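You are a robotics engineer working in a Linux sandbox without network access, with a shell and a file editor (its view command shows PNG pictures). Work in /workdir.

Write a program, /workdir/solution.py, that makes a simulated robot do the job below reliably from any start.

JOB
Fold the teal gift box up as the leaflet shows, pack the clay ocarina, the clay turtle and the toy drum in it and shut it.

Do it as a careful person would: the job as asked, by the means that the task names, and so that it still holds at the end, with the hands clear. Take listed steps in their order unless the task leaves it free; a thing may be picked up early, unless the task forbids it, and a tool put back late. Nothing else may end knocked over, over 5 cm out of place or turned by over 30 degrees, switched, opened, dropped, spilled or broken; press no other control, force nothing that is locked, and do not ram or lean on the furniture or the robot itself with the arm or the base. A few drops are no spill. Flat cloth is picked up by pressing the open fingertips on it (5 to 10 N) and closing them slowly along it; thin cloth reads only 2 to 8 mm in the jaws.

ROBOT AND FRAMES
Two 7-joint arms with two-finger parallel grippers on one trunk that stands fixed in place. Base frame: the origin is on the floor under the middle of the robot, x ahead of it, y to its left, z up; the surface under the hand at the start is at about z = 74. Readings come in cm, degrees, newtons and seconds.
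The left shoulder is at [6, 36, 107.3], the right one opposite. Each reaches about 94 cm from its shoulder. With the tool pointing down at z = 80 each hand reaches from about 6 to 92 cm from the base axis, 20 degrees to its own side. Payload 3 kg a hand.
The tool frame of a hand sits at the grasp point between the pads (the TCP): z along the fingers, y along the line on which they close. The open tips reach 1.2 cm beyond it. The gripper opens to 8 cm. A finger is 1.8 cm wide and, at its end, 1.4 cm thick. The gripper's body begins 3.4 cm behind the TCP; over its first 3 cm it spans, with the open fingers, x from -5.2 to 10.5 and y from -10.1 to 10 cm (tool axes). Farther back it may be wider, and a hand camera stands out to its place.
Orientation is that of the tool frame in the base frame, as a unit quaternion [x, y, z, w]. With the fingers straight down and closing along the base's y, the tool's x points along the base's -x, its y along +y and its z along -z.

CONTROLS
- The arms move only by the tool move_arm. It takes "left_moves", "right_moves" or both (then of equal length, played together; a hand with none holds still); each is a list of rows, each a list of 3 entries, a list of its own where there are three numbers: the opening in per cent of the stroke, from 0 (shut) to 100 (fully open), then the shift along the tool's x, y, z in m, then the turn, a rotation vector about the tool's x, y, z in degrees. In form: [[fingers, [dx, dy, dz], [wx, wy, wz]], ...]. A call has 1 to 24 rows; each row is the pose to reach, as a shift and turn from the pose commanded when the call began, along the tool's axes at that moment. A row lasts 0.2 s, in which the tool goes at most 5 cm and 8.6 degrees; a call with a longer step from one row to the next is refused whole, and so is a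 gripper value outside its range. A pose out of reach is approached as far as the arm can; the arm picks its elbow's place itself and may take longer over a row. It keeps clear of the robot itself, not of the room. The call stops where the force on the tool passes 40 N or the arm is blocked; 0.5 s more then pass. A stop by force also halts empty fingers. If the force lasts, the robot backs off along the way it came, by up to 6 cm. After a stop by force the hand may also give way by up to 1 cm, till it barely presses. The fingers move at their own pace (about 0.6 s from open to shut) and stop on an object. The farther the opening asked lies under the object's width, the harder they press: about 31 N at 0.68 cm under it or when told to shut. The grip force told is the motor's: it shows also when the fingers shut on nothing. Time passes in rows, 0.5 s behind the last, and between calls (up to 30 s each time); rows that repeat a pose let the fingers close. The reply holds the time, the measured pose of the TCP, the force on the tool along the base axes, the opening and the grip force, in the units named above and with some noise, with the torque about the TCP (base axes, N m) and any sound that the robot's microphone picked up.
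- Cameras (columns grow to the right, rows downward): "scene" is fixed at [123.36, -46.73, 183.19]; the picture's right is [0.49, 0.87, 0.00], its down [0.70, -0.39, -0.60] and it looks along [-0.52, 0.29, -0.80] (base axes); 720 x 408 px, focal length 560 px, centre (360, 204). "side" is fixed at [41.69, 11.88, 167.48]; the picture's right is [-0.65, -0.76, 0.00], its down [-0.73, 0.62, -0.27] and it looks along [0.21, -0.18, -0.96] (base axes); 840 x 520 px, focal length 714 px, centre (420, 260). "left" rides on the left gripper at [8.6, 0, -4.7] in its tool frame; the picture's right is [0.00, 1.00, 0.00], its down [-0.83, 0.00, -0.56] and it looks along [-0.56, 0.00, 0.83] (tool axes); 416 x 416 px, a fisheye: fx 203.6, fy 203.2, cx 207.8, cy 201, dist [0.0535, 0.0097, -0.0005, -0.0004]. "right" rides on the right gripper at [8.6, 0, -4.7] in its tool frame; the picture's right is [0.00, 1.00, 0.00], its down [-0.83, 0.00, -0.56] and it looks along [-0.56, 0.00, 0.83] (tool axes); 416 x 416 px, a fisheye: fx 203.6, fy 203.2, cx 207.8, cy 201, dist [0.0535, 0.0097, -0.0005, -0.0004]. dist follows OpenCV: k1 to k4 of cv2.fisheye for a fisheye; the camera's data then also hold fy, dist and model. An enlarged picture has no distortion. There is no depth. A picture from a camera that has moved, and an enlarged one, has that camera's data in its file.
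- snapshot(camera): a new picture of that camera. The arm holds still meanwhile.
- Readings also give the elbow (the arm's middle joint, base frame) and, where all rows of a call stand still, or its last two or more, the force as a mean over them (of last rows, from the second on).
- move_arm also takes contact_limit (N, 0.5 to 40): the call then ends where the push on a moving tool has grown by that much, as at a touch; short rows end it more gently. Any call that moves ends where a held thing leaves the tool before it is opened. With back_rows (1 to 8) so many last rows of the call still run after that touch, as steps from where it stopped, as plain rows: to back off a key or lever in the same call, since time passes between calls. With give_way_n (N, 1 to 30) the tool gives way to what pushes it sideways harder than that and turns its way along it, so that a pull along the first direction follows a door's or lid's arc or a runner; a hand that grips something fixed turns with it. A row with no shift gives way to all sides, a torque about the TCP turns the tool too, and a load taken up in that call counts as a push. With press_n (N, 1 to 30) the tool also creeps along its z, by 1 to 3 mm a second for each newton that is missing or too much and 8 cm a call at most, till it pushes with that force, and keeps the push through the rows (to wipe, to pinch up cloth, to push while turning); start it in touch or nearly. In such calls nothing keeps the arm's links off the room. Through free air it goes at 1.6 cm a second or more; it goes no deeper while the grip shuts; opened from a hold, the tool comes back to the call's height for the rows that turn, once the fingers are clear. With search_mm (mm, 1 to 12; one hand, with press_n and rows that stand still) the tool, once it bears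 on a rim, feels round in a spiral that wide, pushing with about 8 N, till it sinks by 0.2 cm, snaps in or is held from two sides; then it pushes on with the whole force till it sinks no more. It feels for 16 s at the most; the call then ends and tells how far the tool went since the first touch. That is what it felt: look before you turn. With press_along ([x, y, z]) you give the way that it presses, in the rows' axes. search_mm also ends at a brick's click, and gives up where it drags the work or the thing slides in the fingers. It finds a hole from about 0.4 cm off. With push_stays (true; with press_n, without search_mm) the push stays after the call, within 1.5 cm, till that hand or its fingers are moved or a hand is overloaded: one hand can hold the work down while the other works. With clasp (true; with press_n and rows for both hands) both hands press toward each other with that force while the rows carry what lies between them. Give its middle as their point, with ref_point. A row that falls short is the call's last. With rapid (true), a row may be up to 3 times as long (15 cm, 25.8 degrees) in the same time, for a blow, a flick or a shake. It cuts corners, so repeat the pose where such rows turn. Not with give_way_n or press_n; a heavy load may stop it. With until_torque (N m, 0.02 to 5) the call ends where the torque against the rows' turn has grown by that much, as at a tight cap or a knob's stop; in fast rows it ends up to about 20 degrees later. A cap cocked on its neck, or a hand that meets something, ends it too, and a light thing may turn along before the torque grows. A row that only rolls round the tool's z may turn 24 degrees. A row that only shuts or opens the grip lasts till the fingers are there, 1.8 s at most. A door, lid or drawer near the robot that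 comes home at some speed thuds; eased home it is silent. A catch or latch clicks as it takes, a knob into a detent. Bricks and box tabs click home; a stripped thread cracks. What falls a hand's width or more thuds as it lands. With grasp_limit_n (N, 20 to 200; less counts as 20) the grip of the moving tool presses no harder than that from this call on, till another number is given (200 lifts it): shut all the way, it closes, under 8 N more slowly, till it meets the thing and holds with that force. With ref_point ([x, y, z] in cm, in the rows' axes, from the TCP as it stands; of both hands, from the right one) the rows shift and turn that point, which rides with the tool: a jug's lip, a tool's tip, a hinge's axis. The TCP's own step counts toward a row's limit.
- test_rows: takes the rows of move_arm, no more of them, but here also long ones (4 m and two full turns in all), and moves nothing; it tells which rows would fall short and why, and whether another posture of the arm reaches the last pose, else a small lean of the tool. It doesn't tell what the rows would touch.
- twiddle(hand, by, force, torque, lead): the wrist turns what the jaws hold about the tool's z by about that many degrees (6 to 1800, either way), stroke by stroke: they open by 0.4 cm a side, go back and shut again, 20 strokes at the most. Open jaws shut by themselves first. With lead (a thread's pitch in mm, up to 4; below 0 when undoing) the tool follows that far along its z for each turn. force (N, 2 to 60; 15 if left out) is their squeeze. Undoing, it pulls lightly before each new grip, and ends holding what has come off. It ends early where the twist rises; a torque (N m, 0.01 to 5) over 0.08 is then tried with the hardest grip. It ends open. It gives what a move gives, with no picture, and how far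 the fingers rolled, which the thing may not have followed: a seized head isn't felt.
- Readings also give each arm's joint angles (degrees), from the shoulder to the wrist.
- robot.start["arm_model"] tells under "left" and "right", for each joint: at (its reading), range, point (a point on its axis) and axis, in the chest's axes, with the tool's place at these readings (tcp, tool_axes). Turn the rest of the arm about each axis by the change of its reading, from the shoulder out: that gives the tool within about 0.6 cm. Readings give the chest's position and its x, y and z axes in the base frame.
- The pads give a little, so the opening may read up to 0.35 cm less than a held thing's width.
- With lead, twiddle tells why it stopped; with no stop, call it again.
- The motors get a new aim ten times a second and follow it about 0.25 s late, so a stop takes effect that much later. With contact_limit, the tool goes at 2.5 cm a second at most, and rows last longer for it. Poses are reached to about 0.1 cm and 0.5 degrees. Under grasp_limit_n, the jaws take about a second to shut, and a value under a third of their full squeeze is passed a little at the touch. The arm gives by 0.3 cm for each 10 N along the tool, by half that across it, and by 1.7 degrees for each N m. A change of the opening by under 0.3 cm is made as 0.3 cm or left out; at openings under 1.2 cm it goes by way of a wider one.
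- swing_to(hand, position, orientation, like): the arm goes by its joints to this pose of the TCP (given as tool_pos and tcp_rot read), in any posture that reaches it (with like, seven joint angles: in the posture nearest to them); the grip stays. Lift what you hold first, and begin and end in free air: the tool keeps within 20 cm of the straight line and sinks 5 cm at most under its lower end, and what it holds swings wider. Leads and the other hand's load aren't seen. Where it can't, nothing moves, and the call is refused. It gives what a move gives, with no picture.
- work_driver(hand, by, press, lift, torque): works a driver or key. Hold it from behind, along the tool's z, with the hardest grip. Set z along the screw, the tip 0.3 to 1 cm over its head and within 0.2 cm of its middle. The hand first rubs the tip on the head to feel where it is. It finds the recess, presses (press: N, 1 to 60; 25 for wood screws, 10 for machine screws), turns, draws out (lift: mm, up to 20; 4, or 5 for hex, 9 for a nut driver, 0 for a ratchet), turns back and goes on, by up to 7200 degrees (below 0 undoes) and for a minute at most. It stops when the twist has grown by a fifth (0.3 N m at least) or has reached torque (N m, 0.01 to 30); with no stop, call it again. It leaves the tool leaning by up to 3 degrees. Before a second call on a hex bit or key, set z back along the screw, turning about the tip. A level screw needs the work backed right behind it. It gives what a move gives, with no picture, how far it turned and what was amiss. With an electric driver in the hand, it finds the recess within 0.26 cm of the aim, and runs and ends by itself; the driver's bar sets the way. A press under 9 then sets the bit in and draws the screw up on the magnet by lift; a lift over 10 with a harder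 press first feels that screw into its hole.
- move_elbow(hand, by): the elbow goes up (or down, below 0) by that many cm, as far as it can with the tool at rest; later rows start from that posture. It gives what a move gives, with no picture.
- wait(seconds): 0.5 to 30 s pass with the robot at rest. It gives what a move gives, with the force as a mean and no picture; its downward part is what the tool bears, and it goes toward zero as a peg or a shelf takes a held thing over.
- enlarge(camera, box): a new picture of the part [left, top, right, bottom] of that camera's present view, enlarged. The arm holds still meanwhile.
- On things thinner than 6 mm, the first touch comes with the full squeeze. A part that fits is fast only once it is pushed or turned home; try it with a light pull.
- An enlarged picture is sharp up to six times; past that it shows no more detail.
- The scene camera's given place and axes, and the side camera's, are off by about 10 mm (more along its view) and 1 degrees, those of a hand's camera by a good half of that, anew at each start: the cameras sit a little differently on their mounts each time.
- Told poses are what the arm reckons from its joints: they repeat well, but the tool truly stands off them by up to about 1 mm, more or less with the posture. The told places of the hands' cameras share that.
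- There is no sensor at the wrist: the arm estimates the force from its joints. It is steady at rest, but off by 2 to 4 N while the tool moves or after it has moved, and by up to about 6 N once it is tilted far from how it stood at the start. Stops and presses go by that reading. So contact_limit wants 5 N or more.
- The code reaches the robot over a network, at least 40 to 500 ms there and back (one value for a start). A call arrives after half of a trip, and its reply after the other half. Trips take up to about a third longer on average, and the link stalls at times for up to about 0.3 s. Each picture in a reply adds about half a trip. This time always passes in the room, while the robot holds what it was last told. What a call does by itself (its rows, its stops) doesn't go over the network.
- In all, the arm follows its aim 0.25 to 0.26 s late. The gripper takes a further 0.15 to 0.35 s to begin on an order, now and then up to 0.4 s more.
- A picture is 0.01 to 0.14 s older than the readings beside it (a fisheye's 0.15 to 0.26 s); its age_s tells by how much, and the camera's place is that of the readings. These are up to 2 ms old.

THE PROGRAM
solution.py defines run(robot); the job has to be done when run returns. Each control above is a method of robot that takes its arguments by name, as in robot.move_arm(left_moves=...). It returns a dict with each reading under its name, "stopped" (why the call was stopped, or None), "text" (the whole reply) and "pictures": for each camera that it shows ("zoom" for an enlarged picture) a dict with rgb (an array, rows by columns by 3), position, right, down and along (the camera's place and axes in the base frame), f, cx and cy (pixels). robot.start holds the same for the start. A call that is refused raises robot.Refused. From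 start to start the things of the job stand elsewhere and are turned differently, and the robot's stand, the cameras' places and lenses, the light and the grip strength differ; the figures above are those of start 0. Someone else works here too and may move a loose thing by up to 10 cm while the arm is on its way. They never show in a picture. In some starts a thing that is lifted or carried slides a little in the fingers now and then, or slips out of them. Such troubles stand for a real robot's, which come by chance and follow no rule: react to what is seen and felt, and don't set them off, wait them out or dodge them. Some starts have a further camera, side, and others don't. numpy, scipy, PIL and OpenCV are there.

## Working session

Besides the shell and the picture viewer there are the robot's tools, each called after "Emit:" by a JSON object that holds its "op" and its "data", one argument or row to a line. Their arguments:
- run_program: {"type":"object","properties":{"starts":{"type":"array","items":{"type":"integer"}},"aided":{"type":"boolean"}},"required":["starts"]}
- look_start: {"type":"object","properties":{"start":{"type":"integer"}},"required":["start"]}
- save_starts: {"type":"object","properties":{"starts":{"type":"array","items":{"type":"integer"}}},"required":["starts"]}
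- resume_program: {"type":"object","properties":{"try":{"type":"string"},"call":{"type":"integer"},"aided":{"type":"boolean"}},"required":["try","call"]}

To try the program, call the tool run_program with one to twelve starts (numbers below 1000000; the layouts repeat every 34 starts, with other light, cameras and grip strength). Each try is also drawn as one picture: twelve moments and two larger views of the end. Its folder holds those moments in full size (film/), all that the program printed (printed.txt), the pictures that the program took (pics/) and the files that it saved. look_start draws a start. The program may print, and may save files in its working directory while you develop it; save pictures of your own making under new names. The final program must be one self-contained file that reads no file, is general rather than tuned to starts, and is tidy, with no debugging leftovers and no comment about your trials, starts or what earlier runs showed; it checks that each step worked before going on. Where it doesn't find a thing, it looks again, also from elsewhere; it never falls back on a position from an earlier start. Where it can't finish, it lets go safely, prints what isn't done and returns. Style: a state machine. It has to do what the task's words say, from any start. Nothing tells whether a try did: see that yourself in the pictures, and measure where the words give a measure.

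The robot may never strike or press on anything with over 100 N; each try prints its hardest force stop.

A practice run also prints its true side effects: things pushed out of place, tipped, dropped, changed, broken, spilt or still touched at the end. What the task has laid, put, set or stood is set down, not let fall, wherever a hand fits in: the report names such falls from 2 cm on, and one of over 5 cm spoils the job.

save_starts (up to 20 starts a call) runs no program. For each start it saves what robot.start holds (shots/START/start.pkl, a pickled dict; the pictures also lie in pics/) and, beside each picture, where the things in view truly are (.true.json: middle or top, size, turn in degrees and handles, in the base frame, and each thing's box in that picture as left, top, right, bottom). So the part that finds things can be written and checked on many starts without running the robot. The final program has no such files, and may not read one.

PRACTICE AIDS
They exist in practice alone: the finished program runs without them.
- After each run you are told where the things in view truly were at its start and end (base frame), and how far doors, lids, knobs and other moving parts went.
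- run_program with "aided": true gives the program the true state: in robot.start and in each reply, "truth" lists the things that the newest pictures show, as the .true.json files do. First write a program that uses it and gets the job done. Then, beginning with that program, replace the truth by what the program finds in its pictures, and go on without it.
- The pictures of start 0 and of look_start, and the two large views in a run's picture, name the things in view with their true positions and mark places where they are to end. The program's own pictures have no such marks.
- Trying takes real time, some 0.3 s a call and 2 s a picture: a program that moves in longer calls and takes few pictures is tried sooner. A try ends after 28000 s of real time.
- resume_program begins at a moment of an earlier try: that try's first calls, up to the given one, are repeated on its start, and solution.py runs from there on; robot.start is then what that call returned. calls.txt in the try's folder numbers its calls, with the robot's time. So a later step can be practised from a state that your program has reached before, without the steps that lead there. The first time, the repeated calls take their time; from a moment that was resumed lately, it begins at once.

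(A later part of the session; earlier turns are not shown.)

```bash
cd /workdir && cat src/f_steps.py
```

```text
# ---------------------------------------------------------------- folding

AJAR = {'back wall': 89, 'lid': 54, 'flap': 57}
TUCKS = (112, 120, 128)     # how far the flap is bent in to pass the front wall: farther each time it catches


def lifted(pose, by):
    return pose._replace(place=pose.place + vec(0, 0, by))


def over(pose, height):
    """That pose with the fingertips at this height over the table."""
    return lifted(pose, TABLE + height - pose.place[2] - TIP * pose.axes[2, 2])


class Crease:
    """One spot on a crease, with a panel of that length lying flat beyond it."""

    def __init__(self, box, way, at, length, beside):
        self.box, self.way, self.at, self.length, self.beside = box, way, at, length, vec(*beside)

    def point(self, out, z):
        return vec(*self.beside + (self.at + out) * unit(self.way), z)

    def on_panel(self, angle, radius):
        """How far out and up the panel's outer face is at that fold and radius."""
        return radius * unit(angle) + SKIN * vec(sind(angle), 1 - cosd(angle))

    def finger_back(self, out, z, head, tilt=0.0, lean=0.0):
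        """The back of the shut fingers faces the crease; the hand tilts away from it."""
        sense = sind(self.way - head)
        return self.box.pose(self.point(out, z), head, lean, sense * tilt, aside=-sense * FINGER)

    def finger_side(self, out, z, lean, ahead=HALF_WIDTH):
        """The side of the shut fingers faces the crease; the camera faces away from it."""
        return self.box.pose(self.point(out, z), self.way, lean, ahead=-ahead)


class Lid:
    """Poses of the open hand that shuts the lid, for given folds of back wall, lid and flap."""

    def __init__(self, box, hand):
        self.box, self.hand, self.side = box, hand, SIDE[hand]

    @staticmethod
    def on_lid(back, lid, inset):
        return vec(END_AT, SKIN) + WALL * unit(back) + (LID - inset) * unit(back + lid) + SKIN * unit(back + lid - 90)

    @staticmethod
    def on_flap(back, lid, flap, out):
        return (vec(END_AT, SKIN) + WALL * unit(back) + LID * unit(back + lid)
                + out * unit(back + lid + flap) + SKIN * unit(back + lid + flap - 90))

    def pose(self, point, tilt, opening, aside):
        return self.box.pose((3 * self.side, *point), outward(self.hand), 8, self.side * tilt, opening,
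                             aside=self.side * aside)

    def pushing(self, back, lid, flap, tilt, opening):
        """The leading finger is on the flap."""
        pad = back + lid + flap > 180 - tilt
        point = self.on_flap(back, lid, flap, 3.4 - FINGER * pad)
        return self.pose(point, tilt, opening, -opening / 2 - FINGER * (not pad))

    def tucking(self, back, lid, flap, inset, hover):
        """One pad is on the flap, the other on or over the lid."""
        point = self.on_flap(back, lid, flap, 2.2)
        span = point - self.on_lid(back, lid, inset) - hover * unit(back + lid - 90)
        opening = np.linalg.norm(span)
        return self.pose(point, np.degrees(np.arctan2(span[1], -span[0])), opening, -opening / 2)

    def closing(self, back, lid, tilt, opening):
        """The trailing finger is on the lid."""
        return self.pose(self.on_lid(back, lid, 2.6), tilt, opening, opening / 2)


def through(shape, *keys):
    """The poses of that shape on the way from each of these sets of numbers to the next."""
    way = []
    for a, b in zip(vec(*keys), vec(*keys[1:])):
        count = int(max(abs(sum(b[:2] - a[:2])) / 2.5, abs(b[2] - a[2]) / 5)) + 1
        way += [shape(*a + (b - a) * share) for share in steps(0, 1, 1 / count)]
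    return way


class Folder:
    """The hand movements that fold the box. Each takes the box as it was last seen."""

    def __init__(self, arms):
        self.arms = arms

    def hold(self, hand, pose, force):
        """Comes down on the card and keeps it pressed to the table."""
        self.arms.go(hand, lifted(pose, 0.6))
        self.arms.touch(hand, lifted(pose, -0.9))
        self.arms.press(hand, force, stay=True)
        if abs(self.arms.measured(hand).place[2] - pose.place[2]) > 0.9:
            raise Failed('the %s hand found nothing to hold down' % hand)

    def take_wall(self, hand, pose, force=30):
        if not 0.12 < self.arms.grip(hand, pose, force) < 0.7:
            raise Failed('the %s hand did not get hold of the card' % hand)

    def lift_edge(self, hand, crease, head, force, top=48):
        """Feels for a flat panel's edge, bites into it with that force and raises it: it then stays off the table."""
        def finger(out, z=0.0, tilt=0.0):
            return crease.finger_back(out, level + z, head, tilt)

        def push():
            return (arms.force(hand) - free) @ out

        arms, edge, level = self.arms, crease.length, 0.0
        out = crease.box.axes @ vec(*unit(crease.way), 0)
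        arms.go(hand, over(finger(edge + 0.9), arms.tips(hand)[2] - TABLE), finger(edge + 1.1, 1.5))
        if arms.touch(hand, finger(edge + 0.9, 0.3), step=0.25):
            raise Failed('something lies in the way of the %s hand' % hand)
        if arms.touch(hand, finger(edge + 0.9, -0.25), step=0.06):
            level = np.clip(arms.tips(hand)[2] - TABLE + 0.02, -0.08, 0.08)
        arms.go(hand, finger(edge + 0.8))
        free = arms.force(hand)
        for _ in range(6):
            arms.touch(hand, finger(edge - 1.2), step=0.15)
            felt, bite = edge + (arms.measured(hand).place - finger(edge).place) @ out, 0.28
            arms.go(hand, finger(felt - bite))
            if push() > 3.3:
                break
        else:
            raise Failed('the %s hand did not feel the edge' % hand)
        while push() < force and bite < 0.6:
            bite += 0.12
            arms.go(hand, finger(felt - bite))
        crease.at += felt - edge
        arms.go(hand, *[finger(*crease.on_panel(a, edge - bite), np.interp(a, (10, 50), (0, 15))) for a in steps(0, top, 3)])
        arms.go(hand, finger(edge + 1, 2.15, 10), step=1)

    def push_over(self, hand, crease, finger, top, force=0):
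        """Gets under a raised panel and folds it to that angle, or till it resists with that force.

        finger(out, z, angle) gives the poses.
        """
        def at(angle):
            radius = crease.length - np.interp(angle, (15, 50, 90, 130), (0.25, 0.8, 1.2, 1.0))
            return finger(*crease.on_panel(angle, radius) - (0, np.interp(angle, (15, 50, 75), (0.6, 0.4, 0))), angle)

        easy = top - 25 if force else top
        self.arms.go(hand, finger(crease.length + 1, 2.2, 15), finger(crease.length + 0.8, 0.5, 15), at(15))
        self.arms.go(hand, *map(at, steps(15, easy, 5.5)))
        if force:
            self.arms.go(hand, *map(at, steps(easy, top, 1.8)), contact_limit=force)
        self.arms.go(hand, *map(at, steps(easy, 0.45 * top, 10)))

    def drag(self, box, goal):
        """Moves the flat blank to a new stand under the fingertips, which slip by about a fifth of the way."""
        arms = self.arms
        stands = [Box(*box.stand + share * (goal - box.stand)) for share in np.linspace(-0.12, 1.12, 5)]
        ways = {hand: [stand.pose((10.2 * SIDE[hand], 0, 0.45), outward(hand), 8, 0, 6) for stand in stands]
                for hand in HANDS}
        if max(stretch(hand, pose) for hand in HANDS for pose in ways[hand]) > REACH + 1.5:
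            way = [stand.pose((0, 0, 0.45), outward('right'), 8, 0, 6) for stand in stands]
            ways = {'right': way}
            self.stand_aside('left')
        arms.move({hand: [over(way[0], 12), lifted(way[0], 0.6)] for hand, way in ways.items()})
        arms.move({hand: [lifted(way[0], -0.9)] for hand, way in ways.items()}, step=0.3, contact_limit=5)
        arms.move({hand: [arms.aim[hand]] * 5 for hand in ways}, press_n=9)
        arms.move({hand: [lifted(pose, arms.aim[hand].place[2] - pose.place[2]) for pose in way[1:]]
                   for hand, way in ways.items()}, step=0.6, turn=2, press_n=9)
        arms.move({hand: [arms.raised(hand, 3)] for hand in ways}, step=1)

    def slide(self, box, goal):
        """Moves the box to a new stand by a side wall, if one is up."""
        arms = self.arms

        def way(hand):
            slant = 90 - box.folds[hand + ' side']
            stands = [Frame(*box.stand + share * (goal - box.stand), box.mirror) for share in np.linspace(0, 1, 13)]
            return [stand.pose((SIDE[hand] * (SIDE_AT + 3 * sind(slant)), 0, 3.1), 90, 0, -SIDE[hand] * slant)
                    for stand in stands]

        hands = [hand for hand in HANDS
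                 if box.folds[hand + ' side'] > 55 and all(within_wrist(hand, pose) for pose in way(hand))]
        if not hands:
            self.drag(box, goal)
            return
        hand = min(hands, key=lambda hand: max(stretch(hand, pose) for pose in way(hand)))
        start, *rest = way(hand)
        self.stand_aside(OTHER[hand])
        arms.go(hand, over(start, 16)._replace(opening=3.5), start._replace(opening=3.5))
        self.take_wall(hand, start)
        arms.go(hand, *rest, step=0.8, turn=3)
        arms.go(hand, *[rest[-1]._replace(opening=3.0)] * 2)

    def stand_aside(self, hand):
        self.arms.go(hand, Frame(0, 0).pose((48, 36 * SIDE[hand], 35), 180 - 90 * SIDE[hand], opening=8))

    def fold_side(self, box, hand):
        """Folds a side far past upright, since it springs back, while the other hand holds the base."""
        other, crease = OTHER[hand], Crease(box, outward(hand), SIDE_AT, WALL, (0, 0))
        lean = 17 if box.folds[other + ' side'] < 14 else 10      # as far from the working arm as the card allows
        holding = box.pose((3.8 * SIDE[other], 0, 0.3 + HALF_WIDTH * sind(lean)), outward(other), lean, 0, 4)
        flat = box.folds[hand + ' side'] < 14
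        ready = crease.finger_back(WALL + 2, 12, 90) if flat else crease.finger_side(WALL + 1, 12, 9)
        self.arms.move({hand: [ready], other: [over(holding, 12)]})
        self.arms.make_room(other)
        self.hold(other, holding, 24)
        if flat:
            self.lift_edge(hand, crease, 90, 8, 52)
        self.push_over(hand, crease, lambda out, z, _: crease.finger_side(out, z, 9), 162, 27)
        self.arms.go(hand, self.arms.raised(hand, 4))

    def square_sides(self, box):
        """Pushes sides that have sunk upright again, from both hands at once."""
        creases = {hand: Crease(box, outward(hand), SIDE_AT, WALL, (0, 2)) for hand in HANDS}

        def way(*points, **options):
            self.arms.move({hand: [crease.finger_side(out, z, 10) for out, z in points]
                            for hand, crease in creases.items()}, **options)

        way((6, 13), (6, 1.5))
        way((3.5, 1.5), (0.9, 3.6), step=0.5)
        way((-0.3, 3.8), step=0.15, contact_limit=10)
        way((1.5, 3.8), (2, 13), step=1.5)

    def fold_ears(self, box, hand, ends):
        """One open hand sweeps a side's ears in, its inner finger backing the wall; the other holds the far side."""
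        arms, s, other = self.arms, SIDE[hand], OTHER[hand]

        def holding(slant, opening=0.0):
            return box.pose((-s * (SIDE_AT + 2.6 * sind(slant)), 0, SKIN + 2.6 * cosd(slant)), 90, 0, s * slant, opening)

        def spanning(end, inner, outer):
            inner, outer = vec(*inner) * (s, end), vec(*outer) * (s, end)
            head = np.degrees(np.arctan2(*(outer - inner)[::-1] * end)) - 90 * s
            return box.pose((*(inner + outer) / 2, 2.6), head, 8 * cosd(outward(hand) - head),
                            8 * sind(outward(hand) - head), np.linalg.norm(outer - inner) - 1.3)

        arms.move({hand: [box.pose((14 * s, 0, 13), outward(hand), 12, 0, 6.5)], other: [over(holding(8, 5), 12)]})
        arms.go(other, holding(8, 5))
        self.take_wall(other, holding(8))
        arms.go(other, lifted(holding(20), -0.1), turn=4)
        for end in ends:
            way = [spanning(end, *fingers) for fingers in (
                ((5.9, 3), (12.2, 9.3)), ((6.65, 3), (9.3, 10.3)), ((6.65, 2.5), (7, 10.6)), ((6.65, 2), (5, 10)),
                ((6.4, 0.5), (4.4, 8.2)), ((6, -2), (4.4, 5.6)), ((6, -3.5), (5.2, 4.2)), ((6, -4.5), (6, 3.4)))]
            arms.go(hand, lifted(way[0], 6), way[0])
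            arms.go(hand, *way[1:], way[-1], step=0.9, turn=4)
            arms.go(hand, *way[-2:2:-1], lifted(way[3], 6), step=1.5)
        arms.go(hand, box.pose((15 * s, 0, 14), outward(hand), 12, 0, 6.5))
        arms.go(other, holding(8), *[holding(8, 4)] * 3, turn=4)

    def hold_lid_flat(self, box, hand):
        pose = flat_lid_holder(box, hand)
        self.arms.go(hand, over(pose, 14))
        self.hold(hand, pose, 22)

    def curl_front(self, box):
        """Stands the inner wall up, to have a handle for the front wall."""
        hand, other = roles(box)
        head, crease = outward(hand), Crease(box, 270, 12.45, INNER_EDGE - 12.45, (0, 0))

        def at(angle):
            """The finger rises with the edge: a downward drag would fold the inner wall before the wall top."""
            out, z = crease.on_panel(angle, crease.length)
            lag = np.interp(angle, (10, 25, 60, 100), (0.8, 0.6, 0.2, 0.6))
            return crease.finger_back(out, z - lag, head, np.interp(angle, (10, 45, 100), (10, 17, 15)))

        self.hold_lid_flat(box, other)
        self.arms.go(hand, crease.finger_back(crease.length + 1, 14, head))
        if box.folds['wall top'] + box.folds['inner wall'] < 14:
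            self.lift_edge(hand, crease, head, 4.5, 52)
        self.arms.go(hand, *[crease.finger_back(crease.length + 0.8, z, head, 10) for z in (2.2, 0.3)], at(10))
        self.arms.go(hand, *map(at, steps(10, 100, 4)))
        self.arms.go(hand, *map(at, steps(100, 45, 10)))

    def raise_front(self, box):
        """Grips the inner wall and carries the front wall up by it."""
        arms, (hand, other) = self.arms, roles(box)

        def pose(y, z, opening, tilt=0.0):
            return box.pose((0, y, z), outward(hand), 4, SIDE[hand] * tilt, opening)

        def carried(angle):
            tilt = np.interp(angle, (0, 30, 90), (0, 10, 15))
            y = -END_AT - WALL * cosd(angle) + np.interp(angle, (0, 20, 70, 90), (-0.33, 0, 0.18, 0))
            return pose(y + 2.25 * sind(tilt), SKIN + WALL * sind(angle) + 2.25 * cosd(tilt), 0, tilt)

        self.hold_lid_flat(box, other)
        arms.go(hand, pose(-13.9, 14, 8), pose(-13.9, 2.2, 8))
        arms.go(hand, *[pose(-12.6 - opening / 6, 2.4 - opening / 40, opening) for opening in steps(8, 1, 0.5)])
        self.take_wall(hand, carried(0))
        arms.go(hand, *map(carried, steps(0, 87, 3)))
        arms.go(hand, *[pose(-7 - opening / 2, 7.6, opening) for opening in steps(0, 8, 1)], pose(-11, 14, 8))

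    def hold_ears(self, box, hand):
        """Draws both back ears in and down: that holds the tray, with its sides upright and all ears low."""
        arms = self.arms
        pose = box.pose((0, 6.85, 5), 90, 32, 0, 8)
        arms.go(hand, over(pose, 14), over(pose, 6.7))
        arms.touch(hand, over(pose, 4.5))
        arms.press(hand, 14, [arms.raised(hand, 0, opening) for opening in np.repeat((7.3, 6.6, 5.8, 5), 4)])
        arms.press(hand, 16, stay=True)
        if arms.tips(hand)[2] < TABLE + 4.3:
            raise Failed('the %s hand slipped off the ears' % hand)

    def tuck_front(self, box):
        """Sweeps the inner wall over the ears and down into the tray, and fastens it there."""
        arms, (hand, other) = self.arms, roles(box)
        s = SIDE[hand]

        def leading(y, z, opening=4.6, tilt=0.0):
            """The back of the finger that faces the lid is there; the hand tilts toward the front."""
            return box.pose((3 * s, y, z), outward(hand), 2, -s * tilt, opening, aside=s * (opening / 2 + FINGER))

        if box.folds['wall top'] + box.folds['inner wall'] < 70:
            keys = (-14.5, 7.3), (-11, 7.6), (-9, 8), (-6, 7.9), (-3.5, 7), (-3, 5.8)
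        else:
            keys = (-6, 7.2, 8, 25), (1, 7.6, 8, 25), (-2, 6.2, 4.8, 15)
        arms.go(hand, lifted(leading(*keys[0]), 7))
        self.hold_ears(box, other)
        arms.go(hand, leading(*keys[0]))
        arms.go(hand, *[leading(*key) for key in keys[1:]], step=0.6, turn=3)
        if not arms.go(hand, leading(-2.8, 4.5, 4.2), leading(-3.1, 1.25, 4.2), step=0.3, contact_limit=28):
            self.seat_tabs(box)
        arms.go(hand, *[arms.aim[hand]._replace(opening=4.6)] * 3, leading(-3.3, 8), leading(-9, 12))
        arms.go(other, arms.raised(other, 3), step=1)

    def straddling(self, box, opening, tilt=0.0):
        hand = roles(box)[0]
        return box.pose((3 * SIDE[hand], -6.83, 1.25), outward(hand), 2, SIDE[hand] * tilt, opening)

    def seat_tabs(self, box):
        """Pinches the inner wall to the front wall, rocking it over the base, and presses its tabs home by the palm."""
        arms, hand = self.arms, roles(box)[0]
        arms.go(hand, *[self.straddling(box, opening) for opening in np.repeat((3.4, 2.6, 1.8), 3)], grasp_limit_n=40)
        for _ in range(6):
            width = arms.grip(hand, self.straddling(box, 0), 40)
            if width <= 1.1:
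                break
            arms.go(hand, *[self.straddling(box, 0, tilt) for tilt in (3, 6, 6, 3, 0, -3, -3, 0, 0)], grasp_limit_n=40)
        if 0.7 < width <= 1.1:
            lightly = self.straddling(box, width - 0.2)
            arms.go(hand, *[lightly] * 6)
            arms.touch(hand, lifted(lightly, -1), step=0.15)
            arms.press(hand, 20, [arms.aim[hand]] * 6)
            arms.press(hand, 16, [arms.raised(hand, 0, 2.0)] * 6)

    def reseat_tabs(self, box):
        hand, astride = roles(box)[0], self.straddling(box, 4.2)
        self.arms.go(hand, over(astride, 14), over(astride, 6))
        self.arms.go(hand, astride, step=0.5, contact_limit=10)
        self.seat_tabs(box)
        self.arms.go(hand, *[self.arms.raised(hand, 0, 4.2)] * 3, over(astride, 12))

    def lid_holder(self, box, hand, spot, angle, clear=0.0):
        """The pose that holds the lid at that spot (U, Y and the hand's lean) while it slopes by that angle."""
        s, (u, y, lean) = SIDE[hand], spot
        point = vec(END_AT, 0.3 + HALF_WIDTH * sind(lean)) + (y - END_AT) * unit(angle) + clear * unit(angle + 90)
        return box.pose((u * s, *point), outward(hand), lean, -s * min(angle, box.lid_slope(), 30), 4)

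    def hold_lid(self, box, hand, spot):
        """Presses the lid, which may slope up, flat to the table."""
        way = [self.lid_holder(box, hand, spot, angle) for angle in steps(box.lid_slope() + 12, 5, 4)]
        self.arms.set_elbows(ELBOWS_OUT)
        self.arms.go(hand, over(way[0], 18), *way)
        self.arms.make_room(hand)
        self.hold(hand, self.lid_holder(box, hand, spot, 0, 0.15), 24)

    def release_lid(self, box, hand, spot):
        top = box.lid_slope() + 8
        self.arms.go(hand, *[self.lid_holder(box, hand, spot, angle) for angle in steps(0, top, 3)],
                     self.lid_holder(box, hand, spot, top, 8))

    def hold_tray(self, box, hand):
        pose = tray_holder(box, hand)
        self.arms.go(hand, over(pose, 16))
        self.hold(hand, pose, 15)

    def level_tray(self, box):
        """Brings the tray down when the box has tipped back onto its lid."""
        hand = roles(box)[0]
        pose = tray_holder(box, hand, 1)
        self.arms.go(hand, over(pose, 16))
        self.arms.touch(hand, lifted(pose, 0.8), step=0.5)

    def bend_flap(self, box):
        """Folds the flap just past upright: it has to stay springy to hold the lid shut."""
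        (other, hand), spot = roles(box), (5.2, 17, 18)
        head, crease = outward(hand), Crease(box, 90, FLAP_AT - 0.1, FLAP, (4.4 * SIDE[hand], 0))
        ready = crease.finger_back(FLAP + 1.5, 4, head, 0, 3)
        beside = ready._replace(place=ready.place + 9 * SIDE[hand] * box.axes[:, 0])
        self.hold_lid(box, other, spot)
        self.arms.go(hand, over(beside, 14), beside, ready)
        if box.folds['flap'] < 14:
            self.lift_edge(hand, crease, head, 8)
        self.push_over(hand, crease, lambda out, z, angle: crease.finger_back(
            out, z, head, np.interp(angle, (15, 50, 100), (8, 15, 10)), np.interp(angle, (30, 90), (0, 8))), 100)
        self.arms.go(hand, ready, beside, over(beside, 14))
        self.release_lid(box, other, spot)

    def push_ears(self, box, hand):
        """Pushes both back ears in once more: one that stands out a little would wedge the back wall."""
        def pose(y, z=2.8):
            return box.pose((0, y, z), 90, 25, 0, 6)

        self.arms.go(hand, pose(12, 16), pose(12))
        self.arms.go(hand, pose(5.4), step=0.8)
        self.arms.go(hand, pose(9), pose(12, 12), step=2)

    def raise_back(self, box):
        """Carries the back wall upright by the flap, lets the lid sink back and folds the flap over again."""
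        arms, (other, hand) = self.arms, roles(box)
        s, pinch = SIDE[hand], 1.5
        back, lid = (box.folds['back wall'], box.folds['lid']) if box.lid_slope() > 5 else (0.0, 0.0)

        def carried(angle, bend, tilt, opening=0.0):
            point = vec(END_AT, SKIN) + WALL * unit(angle) + (LID - 0.05) * unit(angle + bend) + pinch * unit(90 + tilt)
            return box.pose((3 * s, *point + opening / 8 * unit(tilt)), outward(hand), 10, -s * tilt, opening)

        def closing(opening):
            """The pads rise with the edge of the slanting flap, which would stick to them and be shoved."""
            return lifted(carried(back, lid, first, opening), -min(1.0, opening ** 2 / 18))

        first = min(back + lid, 20)
        self.hold_tray(box, other)
        if back < 10:
            self.push_ears(box, hand)
        arms.go(hand, over(closing(8), 20), *map(closing, steps(8.5, 1, 0.5)))
        self.take_wall(hand, carried(back, lid, first))
        pinch += arms.measured(hand).place[2] - carried(back, lid, first).place[2]
        arms.go(hand, *[carried(angle, np.clip(0.3 * angle, lid, 6), np.interp(angle, (back, 50), (first, 14)))
                        for angle in steps(back, 92, 2)], leeway=4)     # the hands come very close at the top
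        arms.go(hand, *[carried(angle, 0, np.interp(angle, (22, 70), (31, 14))) for angle in steps(92, 22, 3)])
        arms.go(hand, *[carried(22 + opening, 0, 31 - 1.5 * opening, opening) for opening in steps(0, 7, 1)])
        arms.go(hand, arms.raised(hand, 7))

    def fold_wing(self, box, hand):
        """Folds this hand's wing right over, so that it then stays upright."""
        crease, spot = Crease(box, outward(hand), WING_AT, WING, (0, 20.2)), (4.7, 19.6, 7)
        self.hold_lid(box, OTHER[hand], spot)
        self.arms.go(hand, crease.finger_side(WING + 4.5, 14, 9), crease.finger_side(WING + 2.5, 4, 9))
        self.arms.make_room(hand)
        if box.folds[hand + ' wing'] < 14:
            self.arms.go(hand, crease.finger_back(WING + 2.2, 4, 90))
            self.lift_edge(hand, crease, 90, 8)
        self.push_over(hand, crease, lambda out, z, _: crease.finger_side(out, z, 9), 175, 14)
        self.arms.go(hand, self.arms.raised(hand, 4), box.pose((18 * SIDE[hand], 14, 16), outward(hand)))
        self.release_lid(box, OTHER[hand], spot)

    def swing_lid(self, box):
        """Swings the lid over by its flap, till it is ajar. The other hand ends where its camera sees that."""
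        arms, (other, hand) = self.arms, roles(box)
        pushing = Lid(box, hand).pushing
        back, lid, flap = box.folds['back wall'], box.folds['lid'], np.clip(box.folds['flap'], 38, 56)
        first, upright, ajar = (back, lid, flap, 10, 2), (88, 30, 61, 10, 3.6), (*AJAR.values(), -16, 3.6)
        if back + lid >= 110:
            arms.go(hand, lifted(pushing(*ajar), 12))
            arms.go(hand, pushing(*ajar), step=0.6)
        else:
            behind = pushing(*first)._replace(place=pushing(*first).place + 1.5 * box.axes[:, 1])
            keys = [key for key in ((48, 16, 60, 15, 3), (70, 22, 62, 15, 3.6)) if sum(key[:2]) > back + lid + 18]
            self.hold_tray(box, other)
            arms.go(hand, *[lifted(behind, 8)] * 3)
            arms.go(hand, behind, pushing(*first))
            arms.go(hand, *through(pushing, first, (back + 6, lid + 5, flap + 8, 12, 2), *keys, upright))
            arms.go(other, arms.raised(other, 1), box.pose((18.7 * SIDE[other], -6, 9), 270, 20, 0, 8))
            if arms.go(hand, *through(pushing, upright, ajar), contact_limit=13):
                raise Failed('a wing caught on a side wall')
        arms.go(other, box.pose((26 * SIDE[other], 2, 14), outward(other), opening=8))

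    def tuck_flap(self, box):
        """Bends the flap in, with the other hand behind the box as a stop, and starts it down inside the front wall."""
        arms, (other, hand) = self.arms, roles(box)
        lid, s, square = Lid(box, hand), SIDE[other], (89, 58, 85, 1.8, 0.4)

        def backstop(y, z, u=0.0, lean=33):
            return box.pose((s * u, y, z), 90, lean, 0, 8)

        arms.go(other, backstop(14, 12, 22, 10), backstop(12.5, 6), backstop(10, 4))
        arms.go(other, backstop(8.05, 4), step=0.4)
        arms.go(hand, *through(lid.tucking, (89, 54, 57, 0.8, 0.8), (89, 56, 70, 1.2, 0.7), square))
        for flap in TUCKS:
            poised = (89, 68, flap, 2.6, 0)
            arms.go(hand, *through(lid.tucking, square, (89, 60, flap, 2.4, 0.2), poised))
            jammed = arms.go(hand, *through(lid.tucking, poised, (89, 77, flap, 2.6, 0)), contact_limit=14)
            if not jammed:
                arms.go(hand, *through(lid.closing, (89, 77, -35, 3.1), (89, 78, -12, 4), (89, 80, 5, 4.6)))
                break
        arms.go(other, backstop(11, 4.2), backstop(14, 14, 20, 10))
        if jammed:
            raise Failed('the flap caught on the front wall')

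    def press_lid(self, box):
        """Pushes the lid level with the rim, and no deeper."""
        arms, hand = self.arms, roles(box)[1]
        way = through(Lid(box, hand).closing, (89, 80, 5, 4.6), (88.5, 86, 5, 4.6), (88.5, 92.5, 4, 4.6))
        if box.lid_slope() >= 160:
            arms.go(hand, lifted(way[0], 10), lifted(way[0], 2.5))
        arms.go(hand, *way, step=0.2)
        arms.go(hand, arms.raised(hand, 1.5), step=0.4)
```

```bash
cd /workdir && cat src/g_job.py
```

```text
# ---------------------------------------------------------------- the job

WIDE, CLOSE = [53, 46, 363, 356], [128, 116, 288, 276]      # parts of a hand camera's picture
SIDES = ['left side', 'right side']
BACK_EARS = ['left back ear', 'right back ear']
EARS = BACK_EARS + ['left front ear', 'right front ear']
FRONT = ['front wall', 'wall top', 'inner wall']
TRAY = dict.fromkeys(SIDES + EARS + FRONT, 90)
TOP = ['back wall', 'lid', 'flap', 'left wing', 'right wing']
OVERVIEWS = [{'left': ((62, 15, 30), 180, -34), 'right': ((59, -15, 30), 180, -34)},
             {'left': ((64, 8, 29), 0, 0), 'right': ((67, -24, 29), 0, 0)},
             {'left': ((70, 12, 30), 90, -10), 'right': ((70, -18, 30), 270, 10)}]


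class Job:
    """The state machine. Each state acts, looks at the result and names the state that follows."""

    def __init__(self, robot):
        self.robot = robot
        self.arms = Arms(robot)
        self.folder = Folder(self.arms)
        self.mounts = {hand: np.zeros(6) for hand in HANDS}
        self.box = self.desk = None
        self.toys = {}
        self.loose = []         # creases that may have moved since the last look
        self.expected = {}      # where the step under way should leave them

    # -- looking

    def view(self, hand, part=WIDE):
        picture = self.robot.enlarge(camera=hand, box=part)['pictures']['zoom']
        view = View(hand, picture, self.arms.measured(hand).axes)
        view.mount(self.mounts[hand])
        return view

    def rise(self):
        """Takes both hands up and a little apart, clear of the box."""
        arms = self.arms
        low = TABLE + 16 - min(arms.tips(hand)[2] for hand in HANDS)
        if low > 1:
            heights = {hand: np.clip(TABLE + 30 - arms.tips(hand)[2], 0, low) for hand in HANDS}
            arms.move({hand: [within_reach(hand, arms.shifted(hand, height * vec(0, 0.25 * SIDE[hand], 1)))]
                       for hand, height in heights.items()})

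    def views_from(self, poses):
        self.rise()
        self.arms.move({hand: [within_reach(hand, pose)] * 3 for hand, pose in poses.items()})
        self.arms.set_elbows(ELBOWS_UP)
        return [self.view(hand) for hand in HANDS]

    def overview(self, index):
        return self.views_from({hand: Frame(0, 0).pose(*spot, opening=8) for hand, spot in OVERVIEWS[index].items()})

    def views_of_box(self):
        span = self.box.local(self.box.refolded(self.expected).edges())[:, 1]
        return self.views_from({hand: self.box.pose((15 * SIDE[hand], (span.min() + span.max()) / 2, 28),
                                                    outward(hand), opening=8) for hand in HANDS})

    def match(self, views):
        """The box that explains these views best, starting from what was last seen and what was expected."""
        def doubt(box):
            """A shut box looks much the same from every side, so a large turn has to be plain to see."""
            return misfit(views, box) + abs((box.stand[2] - self.box.stand[2] + 180) % 360 - 180) / 1000

        guesses = [self.box.refolded(self.expected), self.box][:2 if self.expected else 1]
        best = min((fit_box(views, guess, self.loose) for guess in guesses), key=doubt)
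        if misfit(views, best) > 0.06:
            found = [fit_box(views, box, self.loose) for guess in guesses for box in search_box(views, guess.folds)]
            best = min([best, *found], key=doubt)
        return best

    def look(self):
        """Finds the box and the toys anew. A box that has moved far is looked at again from its new place."""
        for attempt in range(4):
            views = self.views_of_box() if attempt != 2 else self.overview(0)
            found = self.match(views)
            good = misfit(views, found) < 0.2
            moved = np.linalg.norm((found.origin - self.box.origin))
            if good:
                self.move_box(found)
                self.expected = {}
                self.see_toys(views)
                if moved < 5 and attempt != 2:
                    return
        raise Failed('the box is not to be made out')

    def move_box(self, box):
        """Notes where the box is now, and with it the toys that are packed."""
        old, new = Frame(*self.box.stand), Frame(*box.stand)
        for name in KINDS.keys() - self.unpacked():
            place, heading = self.toys[name]
            self.toys[name] = Toy(new.world(old.local(place)), heading + box.stand[2] - self.box.stand[2])
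        self.box = box

    def see_toys(self, views):
        """Notes where the toys are; one that these views don't show keeps its place."""
        seen = {name: find_toy(views, kind, self.desk, self.box) for name, kind in KINDS.items()}
        self.toys.update({name: toy for name, toy in seen.items() if toy})
        return [name for name, toy in seen.items() if toy]

    def folded(self, names, least):
        return all(self.box.folds[name] > least for name in names)

    # -- states

    def survey(self):
        """Finds the flat blank, and by it the true mounts of the cameras; then the table and the toys."""
        self.arms.move({hand: [over(self.arms.aim[hand], 33)] for hand in HANDS})     # clear of the leaflet's top
        views = self.overview(0)
        found = search_box(views, {})
        if not found:
            found = search_box(self.overview(2), {})
        if not found:
            raise Failed('the blank is not in sight')
        self.box = min(found, key=lambda box: misfit(views, box))
        views += self.views_of_box() + self.overview(1)
        box, mounts = calibrate(views, self.box)
        if max(np.median(np.abs(view.gaps(box, view.skyline(box)))) for view in views) > 0.8:
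            raise Failed('the views of the blank disagree')
        self.box, self.mounts, self.desk = box, mounts, Desk(views, box)
        self.see_toys(views)
        return 'place'

    def site(self, phase, always=False):
        """Slides the box if the phase can't well be done where it stands. Tells whether it did."""
        loose_toys = {name: toy for name, toy in self.toys.items() if name in self.unpacked()}
        siting = Siting(self.box, phase, self.desk, loose_toys)
        trouble = siting.trouble(self.box.stand, phase) + lack(6, abs(self.box.stand[2] - siting.yaw))
        if trouble < 1.2 and not always:
            return False
        goal = siting.best()
        if np.abs(goal - self.box.stand).max() < 1.5 or not always and siting.trouble(goal, phase) > trouble - 0.8:
            return False
        self.folder.slide(self.box, goal)
        self.move_box(Box(*goal, self.box.folds))
        self.look()
        return True

    def place(self):
        return 'place' if self.site('tray', always=True) and self.site('tray') else 'sides'

    def sides(self):
        self.loose = SIDES
        hands = [hand for hand in ('right', 'left') if not self.folded([hand + ' side'], 73)]
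        if not hands:
            return 'ears'
        if not self.site('tray'):
            self.expected = {hands[0] + ' side': 82}
            self.folder.fold_side(self.box, hands[0])
            self.look()
        return 'sides'

    def ears(self):
        self.loose = SIDES + EARS
        if not self.folded(SIDES, 62):
            self.expected = dict.fromkeys(SIDES, 76)
            self.folder.square_sides(self.box)
            self.look()
            return 'ears'
        for hand in ('right', 'left'):
            ends = {end: hand + name for end, name in ((1, ' back ear'), (-1, ' front ear'))
                    if not self.folded([hand + name], 72)}
            if ends:
                if not self.site('tray'):
                    self.expected = dict.fromkeys(ends.values(), 84)
                    self.folder.fold_ears(self.box, hand, ends)
                    self.look()
                return 'ears'
        return 'front wall'

    def front_wall(self):
        self.loose = SIDES + FRONT
        folds = self.box.folds
        if folds['front wall'] > 22:
            return 'inner wall'
        if self.site('tray'):
            return 'front wall'
        if folds['wall top'] + folds['inner wall'] < 30:
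            self.expected = {'wall top': 32, 'inner wall': 13}
            self.folder.curl_front(self.box)
        else:
            self.expected = {'front wall': 40}
            self.folder.raise_front(self.box)
        self.look()
        return 'front wall'

    def inner_wall(self):
        self.loose = SIDES + FRONT + BACK_EARS
        if self.folded(['front wall'], 80):
            return 'tabs'
        if not self.folded(BACK_EARS, 72):
            return 'ears'
        if not self.site('tray'):
            self.expected, self.arms.clicks = TRAY, 0
            self.folder.tuck_front(self.box)
            self.look()
        return 'inner wall'

    def tabs(self):
        """The wall may stand wedged though its tabs are not in their slots: only their click tells."""
        if not self.folded(['front wall'], 80):
            return 'inner wall'
        if self.arms.clicks:
            self.box = self.box.refolded(TRAY)
            return 'back wall'
        self.expected = {'front wall': 52, 'wall top': 54, 'inner wall': 55}
        self.folder.reseat_tabs(self.box)
        self.look()
        return 'tabs'

    def back_wall(self):
        self.loose = TOP
        if self.folded(['back wall'], 12) and self.folded(['flap'], 36):
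            return 'wings'
        if self.site('lid'):
            return 'back wall'
        if not self.folded(['flap'], 22):
            self.expected = {'flap': 50}
            self.folder.bend_flap(self.box)
        else:
            self.expected = {'back wall': 23, 'lid': 8, 'flap': 46}
            self.folder.raise_back(self.box)
        self.look()
        return 'back wall'

    def wings(self):
        hands = [hand for hand in HANDS if not self.folded([hand + ' wing'], 89)]
        if not hands:
            if self.box.lid_slope() < 12:
                self.expected = {'back wall': 27, 'lid': 0}
                self.folder.level_tray(self.box)
                self.look()
            return 'pack'
        if not self.site('lid'):
            self.expected = {hands[0] + ' wing': 93}
            self.folder.fold_wing(self.box, hands[0])
            self.look()
        return 'wings'

    def unpacked(self):
        return [name for name in KINDS if name not in self.toys or not stowed(name, self.toys[name], self.box, 0.4)]

    def pack(self):
        if not self.unpacked():
            return 'shut'
        name = self.unpacked()[0]
        if name not in self.toys:
            if not any(name in self.see_toys(self.overview(index)) for index in range(len(OVERVIEWS))):
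                raise Failed('the %s is not in sight' % name)
        else:
            self.lay_in(name, *self.pick_up(name))
            self.look()
        return 'pack'

    def surroundings(self, name, spare=0.0):
        """The other toys, and points of all that is in the way. The tray's rim counts as lower by spare."""
        others, edges = {other: toy for other, toy in self.toys.items() if other != name}, self.box.edges()
        edges[:, 2] -= spare * (edges[:, 2] < TABLE + WALL + 0.5)
        return others, np.vstack([self.desk.obstacles, edges, toy_points(others)])

    def pick_up(self, name):
        """Goes to the toy, takes a last close look at it and grips it. Gives the hand and where it is to go."""
        arms = self.arms
        others, points = self.surroundings(name)
        slots = {hand: slot(name, hand, self.box, others, points) for hand in HANDS}
        ways = grasps(name, self.toys[name], self.surroundings(name, spare=1.5)[1])     # the palm may come down on it
        hand = min(ways, key=lambda hand: ways[hand][0] + slots[hand][0])
        pose = ways[hand][1]
        if stretch(hand, pose) > FULL_REACH + 1:
            raise Failed('the %s is out of reach' % name)
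        self.folder.stand_aside(OTHER[hand])
        above = pose._replace(place=pose.place - 9 * pose.axes[:, 2])
        arms.go(hand, over(above, 20), lifted(above, 3))
        if hand in ELBOW_IN:
            arms.set_elbows(ELBOW_IN)
        arms.go(hand, above, above, above)
        planned = self.toys.pop(name)
        toy = find_toy([self.view(hand, CLOSE)], KINDS[name], self.desk, self.box)
        if toy:
            self.toys[name] = toy
        if not toy or np.linalg.norm(toy.place - planned.place) > 1.5:
            raise Failed('the %s is not where it was seen' % name)
        pose = pose._replace(place=pose.place + toy.place - planned.place)
        arms.go(hand, pose._replace(place=pose.place - 2.8 * pose.axes[:, 2]), step=2.5)
        if arms.touch(hand, pose, step=0.5) and arms.aim[hand].place[2] > pose.place[2] + 0.7:
            raise Failed('the fingers met something beside the %s' % name)
        width = arms.grip(hand, arms.aim[hand], 22)
        if width < 2.5:
            raise Failed('the %s was missed' % name)
        if width > 2 * KINDS[name].sizes[1] + 1.3:
            arms.touch(hand, arms.shifted(hand, vec(0, -4, 0.2)), step=0.5)
            raise Failed('the %s was held by its ends only, and has been drawn clear for a better grip' % name)
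        return hand, slots[hand][1]

    def lay_in(self, name, hand, goal):
        arms, width = self.arms, self.arms.opening(hand)
        _, points = self.surroundings(name)
        start = arms.aim[hand]
        slant = start.axes[2, 0]    # a toy that was taken at a slant hangs lower, and rolls back as it lands
        goal, hang = Pose(goal.place + 2.4 * slant * goal.axes[:, 0], goal.axes, 0.0), 3 * abs(slant)
        for height in np.arange(7.5, 18, 1.5) + hang:
            way = [over(start, height), over(goal, height)]
            if all(clearance(pose._replace(opening=width), points, KINDS[name].radius) > 1
                   for pose in arms.between(hand, *way)):
                break
        del self.toys[name]
        for poses, step in ((way, 2.5), ([lifted(goal, 1.5 + hang)], 1.5)):
            arms.go(hand, *poses, step=step, turn=7)
            if not arms.holds_toy(hand):
                raise Failed('the %s has slipped out' % name)
        arms.touch(hand, lifted(goal, -0.6), step=0.25)
        arms.go(hand, *[arms.aim[hand]._replace(opening=min(8.0, arms.opening(hand) + 0.9))] * 4)
        arms.go(hand, arms.raised(hand, 6), step=1.5)

    def shut(self):
        """The lid springs back to well under 160 degrees unless its flap is in."""
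        slope = self.box.lid_slope()
        if slope > 178:
            return 'done'
        if slope < 110 and self.site('shut'):
            return 'shut'
        if slope < 160:
            self.expected = {'back wall': 65, 'lid': 22}    # where a lid that is let go on its way comes to rest
            self.folder.swing_lid(self.box)
            views, ajar = [self.view(roles(self.box)[0])], self.box.refolded(AJAR)
            if misfit(views, ajar) > misfit(views, ajar.refolded({'back wall': 25, 'lid': 0})):
                raise Failed('the lid did not follow the finger')
            self.box = ajar
            self.folder.tuck_flap(self.box)
        self.expected = {'back wall': 88, 'lid': 93, 'flap': 90}
        self.folder.press_lid(self.box)
        self.look()
        return 'shut'

    # -- running

    def let_go(self):
        """After a mishap: sets down what is carried, frees the hands that grip and then lifts both clear."""
        arms = self.arms

        def free(hand):
            if arms.holds_toy(hand):
                arms.touch(hand, over(arms.aim[hand], GRASP_LEVEL), step=0.5)
            if arms.grips(hand):
                arms.go(hand, *[arms.raised(hand, 0, min(8.0, arms.opening(hand) + 1))] * 3)
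            arms.go(hand, arms.raised(hand, 3), step=1)

        for action in (*[partial(free, hand) for hand in sorted(HANDS, key=arms.grips, reverse=True)],
                       self.rise, arms.unwind):
            for _ in range(2):
                try:
                    action()
                    break
                except (Failed, self.robot.Refused) as error:
                    print('While letting go:', error)

    def run(self, state='survey'):
        visits = Counter()
        while state != 'done':
            visits[state] += 1
            if visits[state] > VISITS[state]:
                self.let_go()
                print('Not done:', ', '.join(list(VISITS)[list(VISITS).index(state):]))
                return
            try:
                if self.arms.upset and self.desk:
                    self.look()
                self.arms.upset = False
                state = getattr(self, state.replace(' ', '_'))()
            except (Failed, self.robot.Refused) as error:
                print('Trouble with %s: %s' % (state, error))
                self.let_go()
                self.arms.upset = True
        print('The box is folded, packed and shut.')


VISITS = {'survey': 4, 'place': 4, 'sides': 9, 'ears': 8, 'front wall': 8, 'inner wall': 8, 'tabs': 6, 'back wall': 9,
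          'wings': 7, 'pack': 14, 'shut': 9}


def run(robot):
    Job(robot).run()
```

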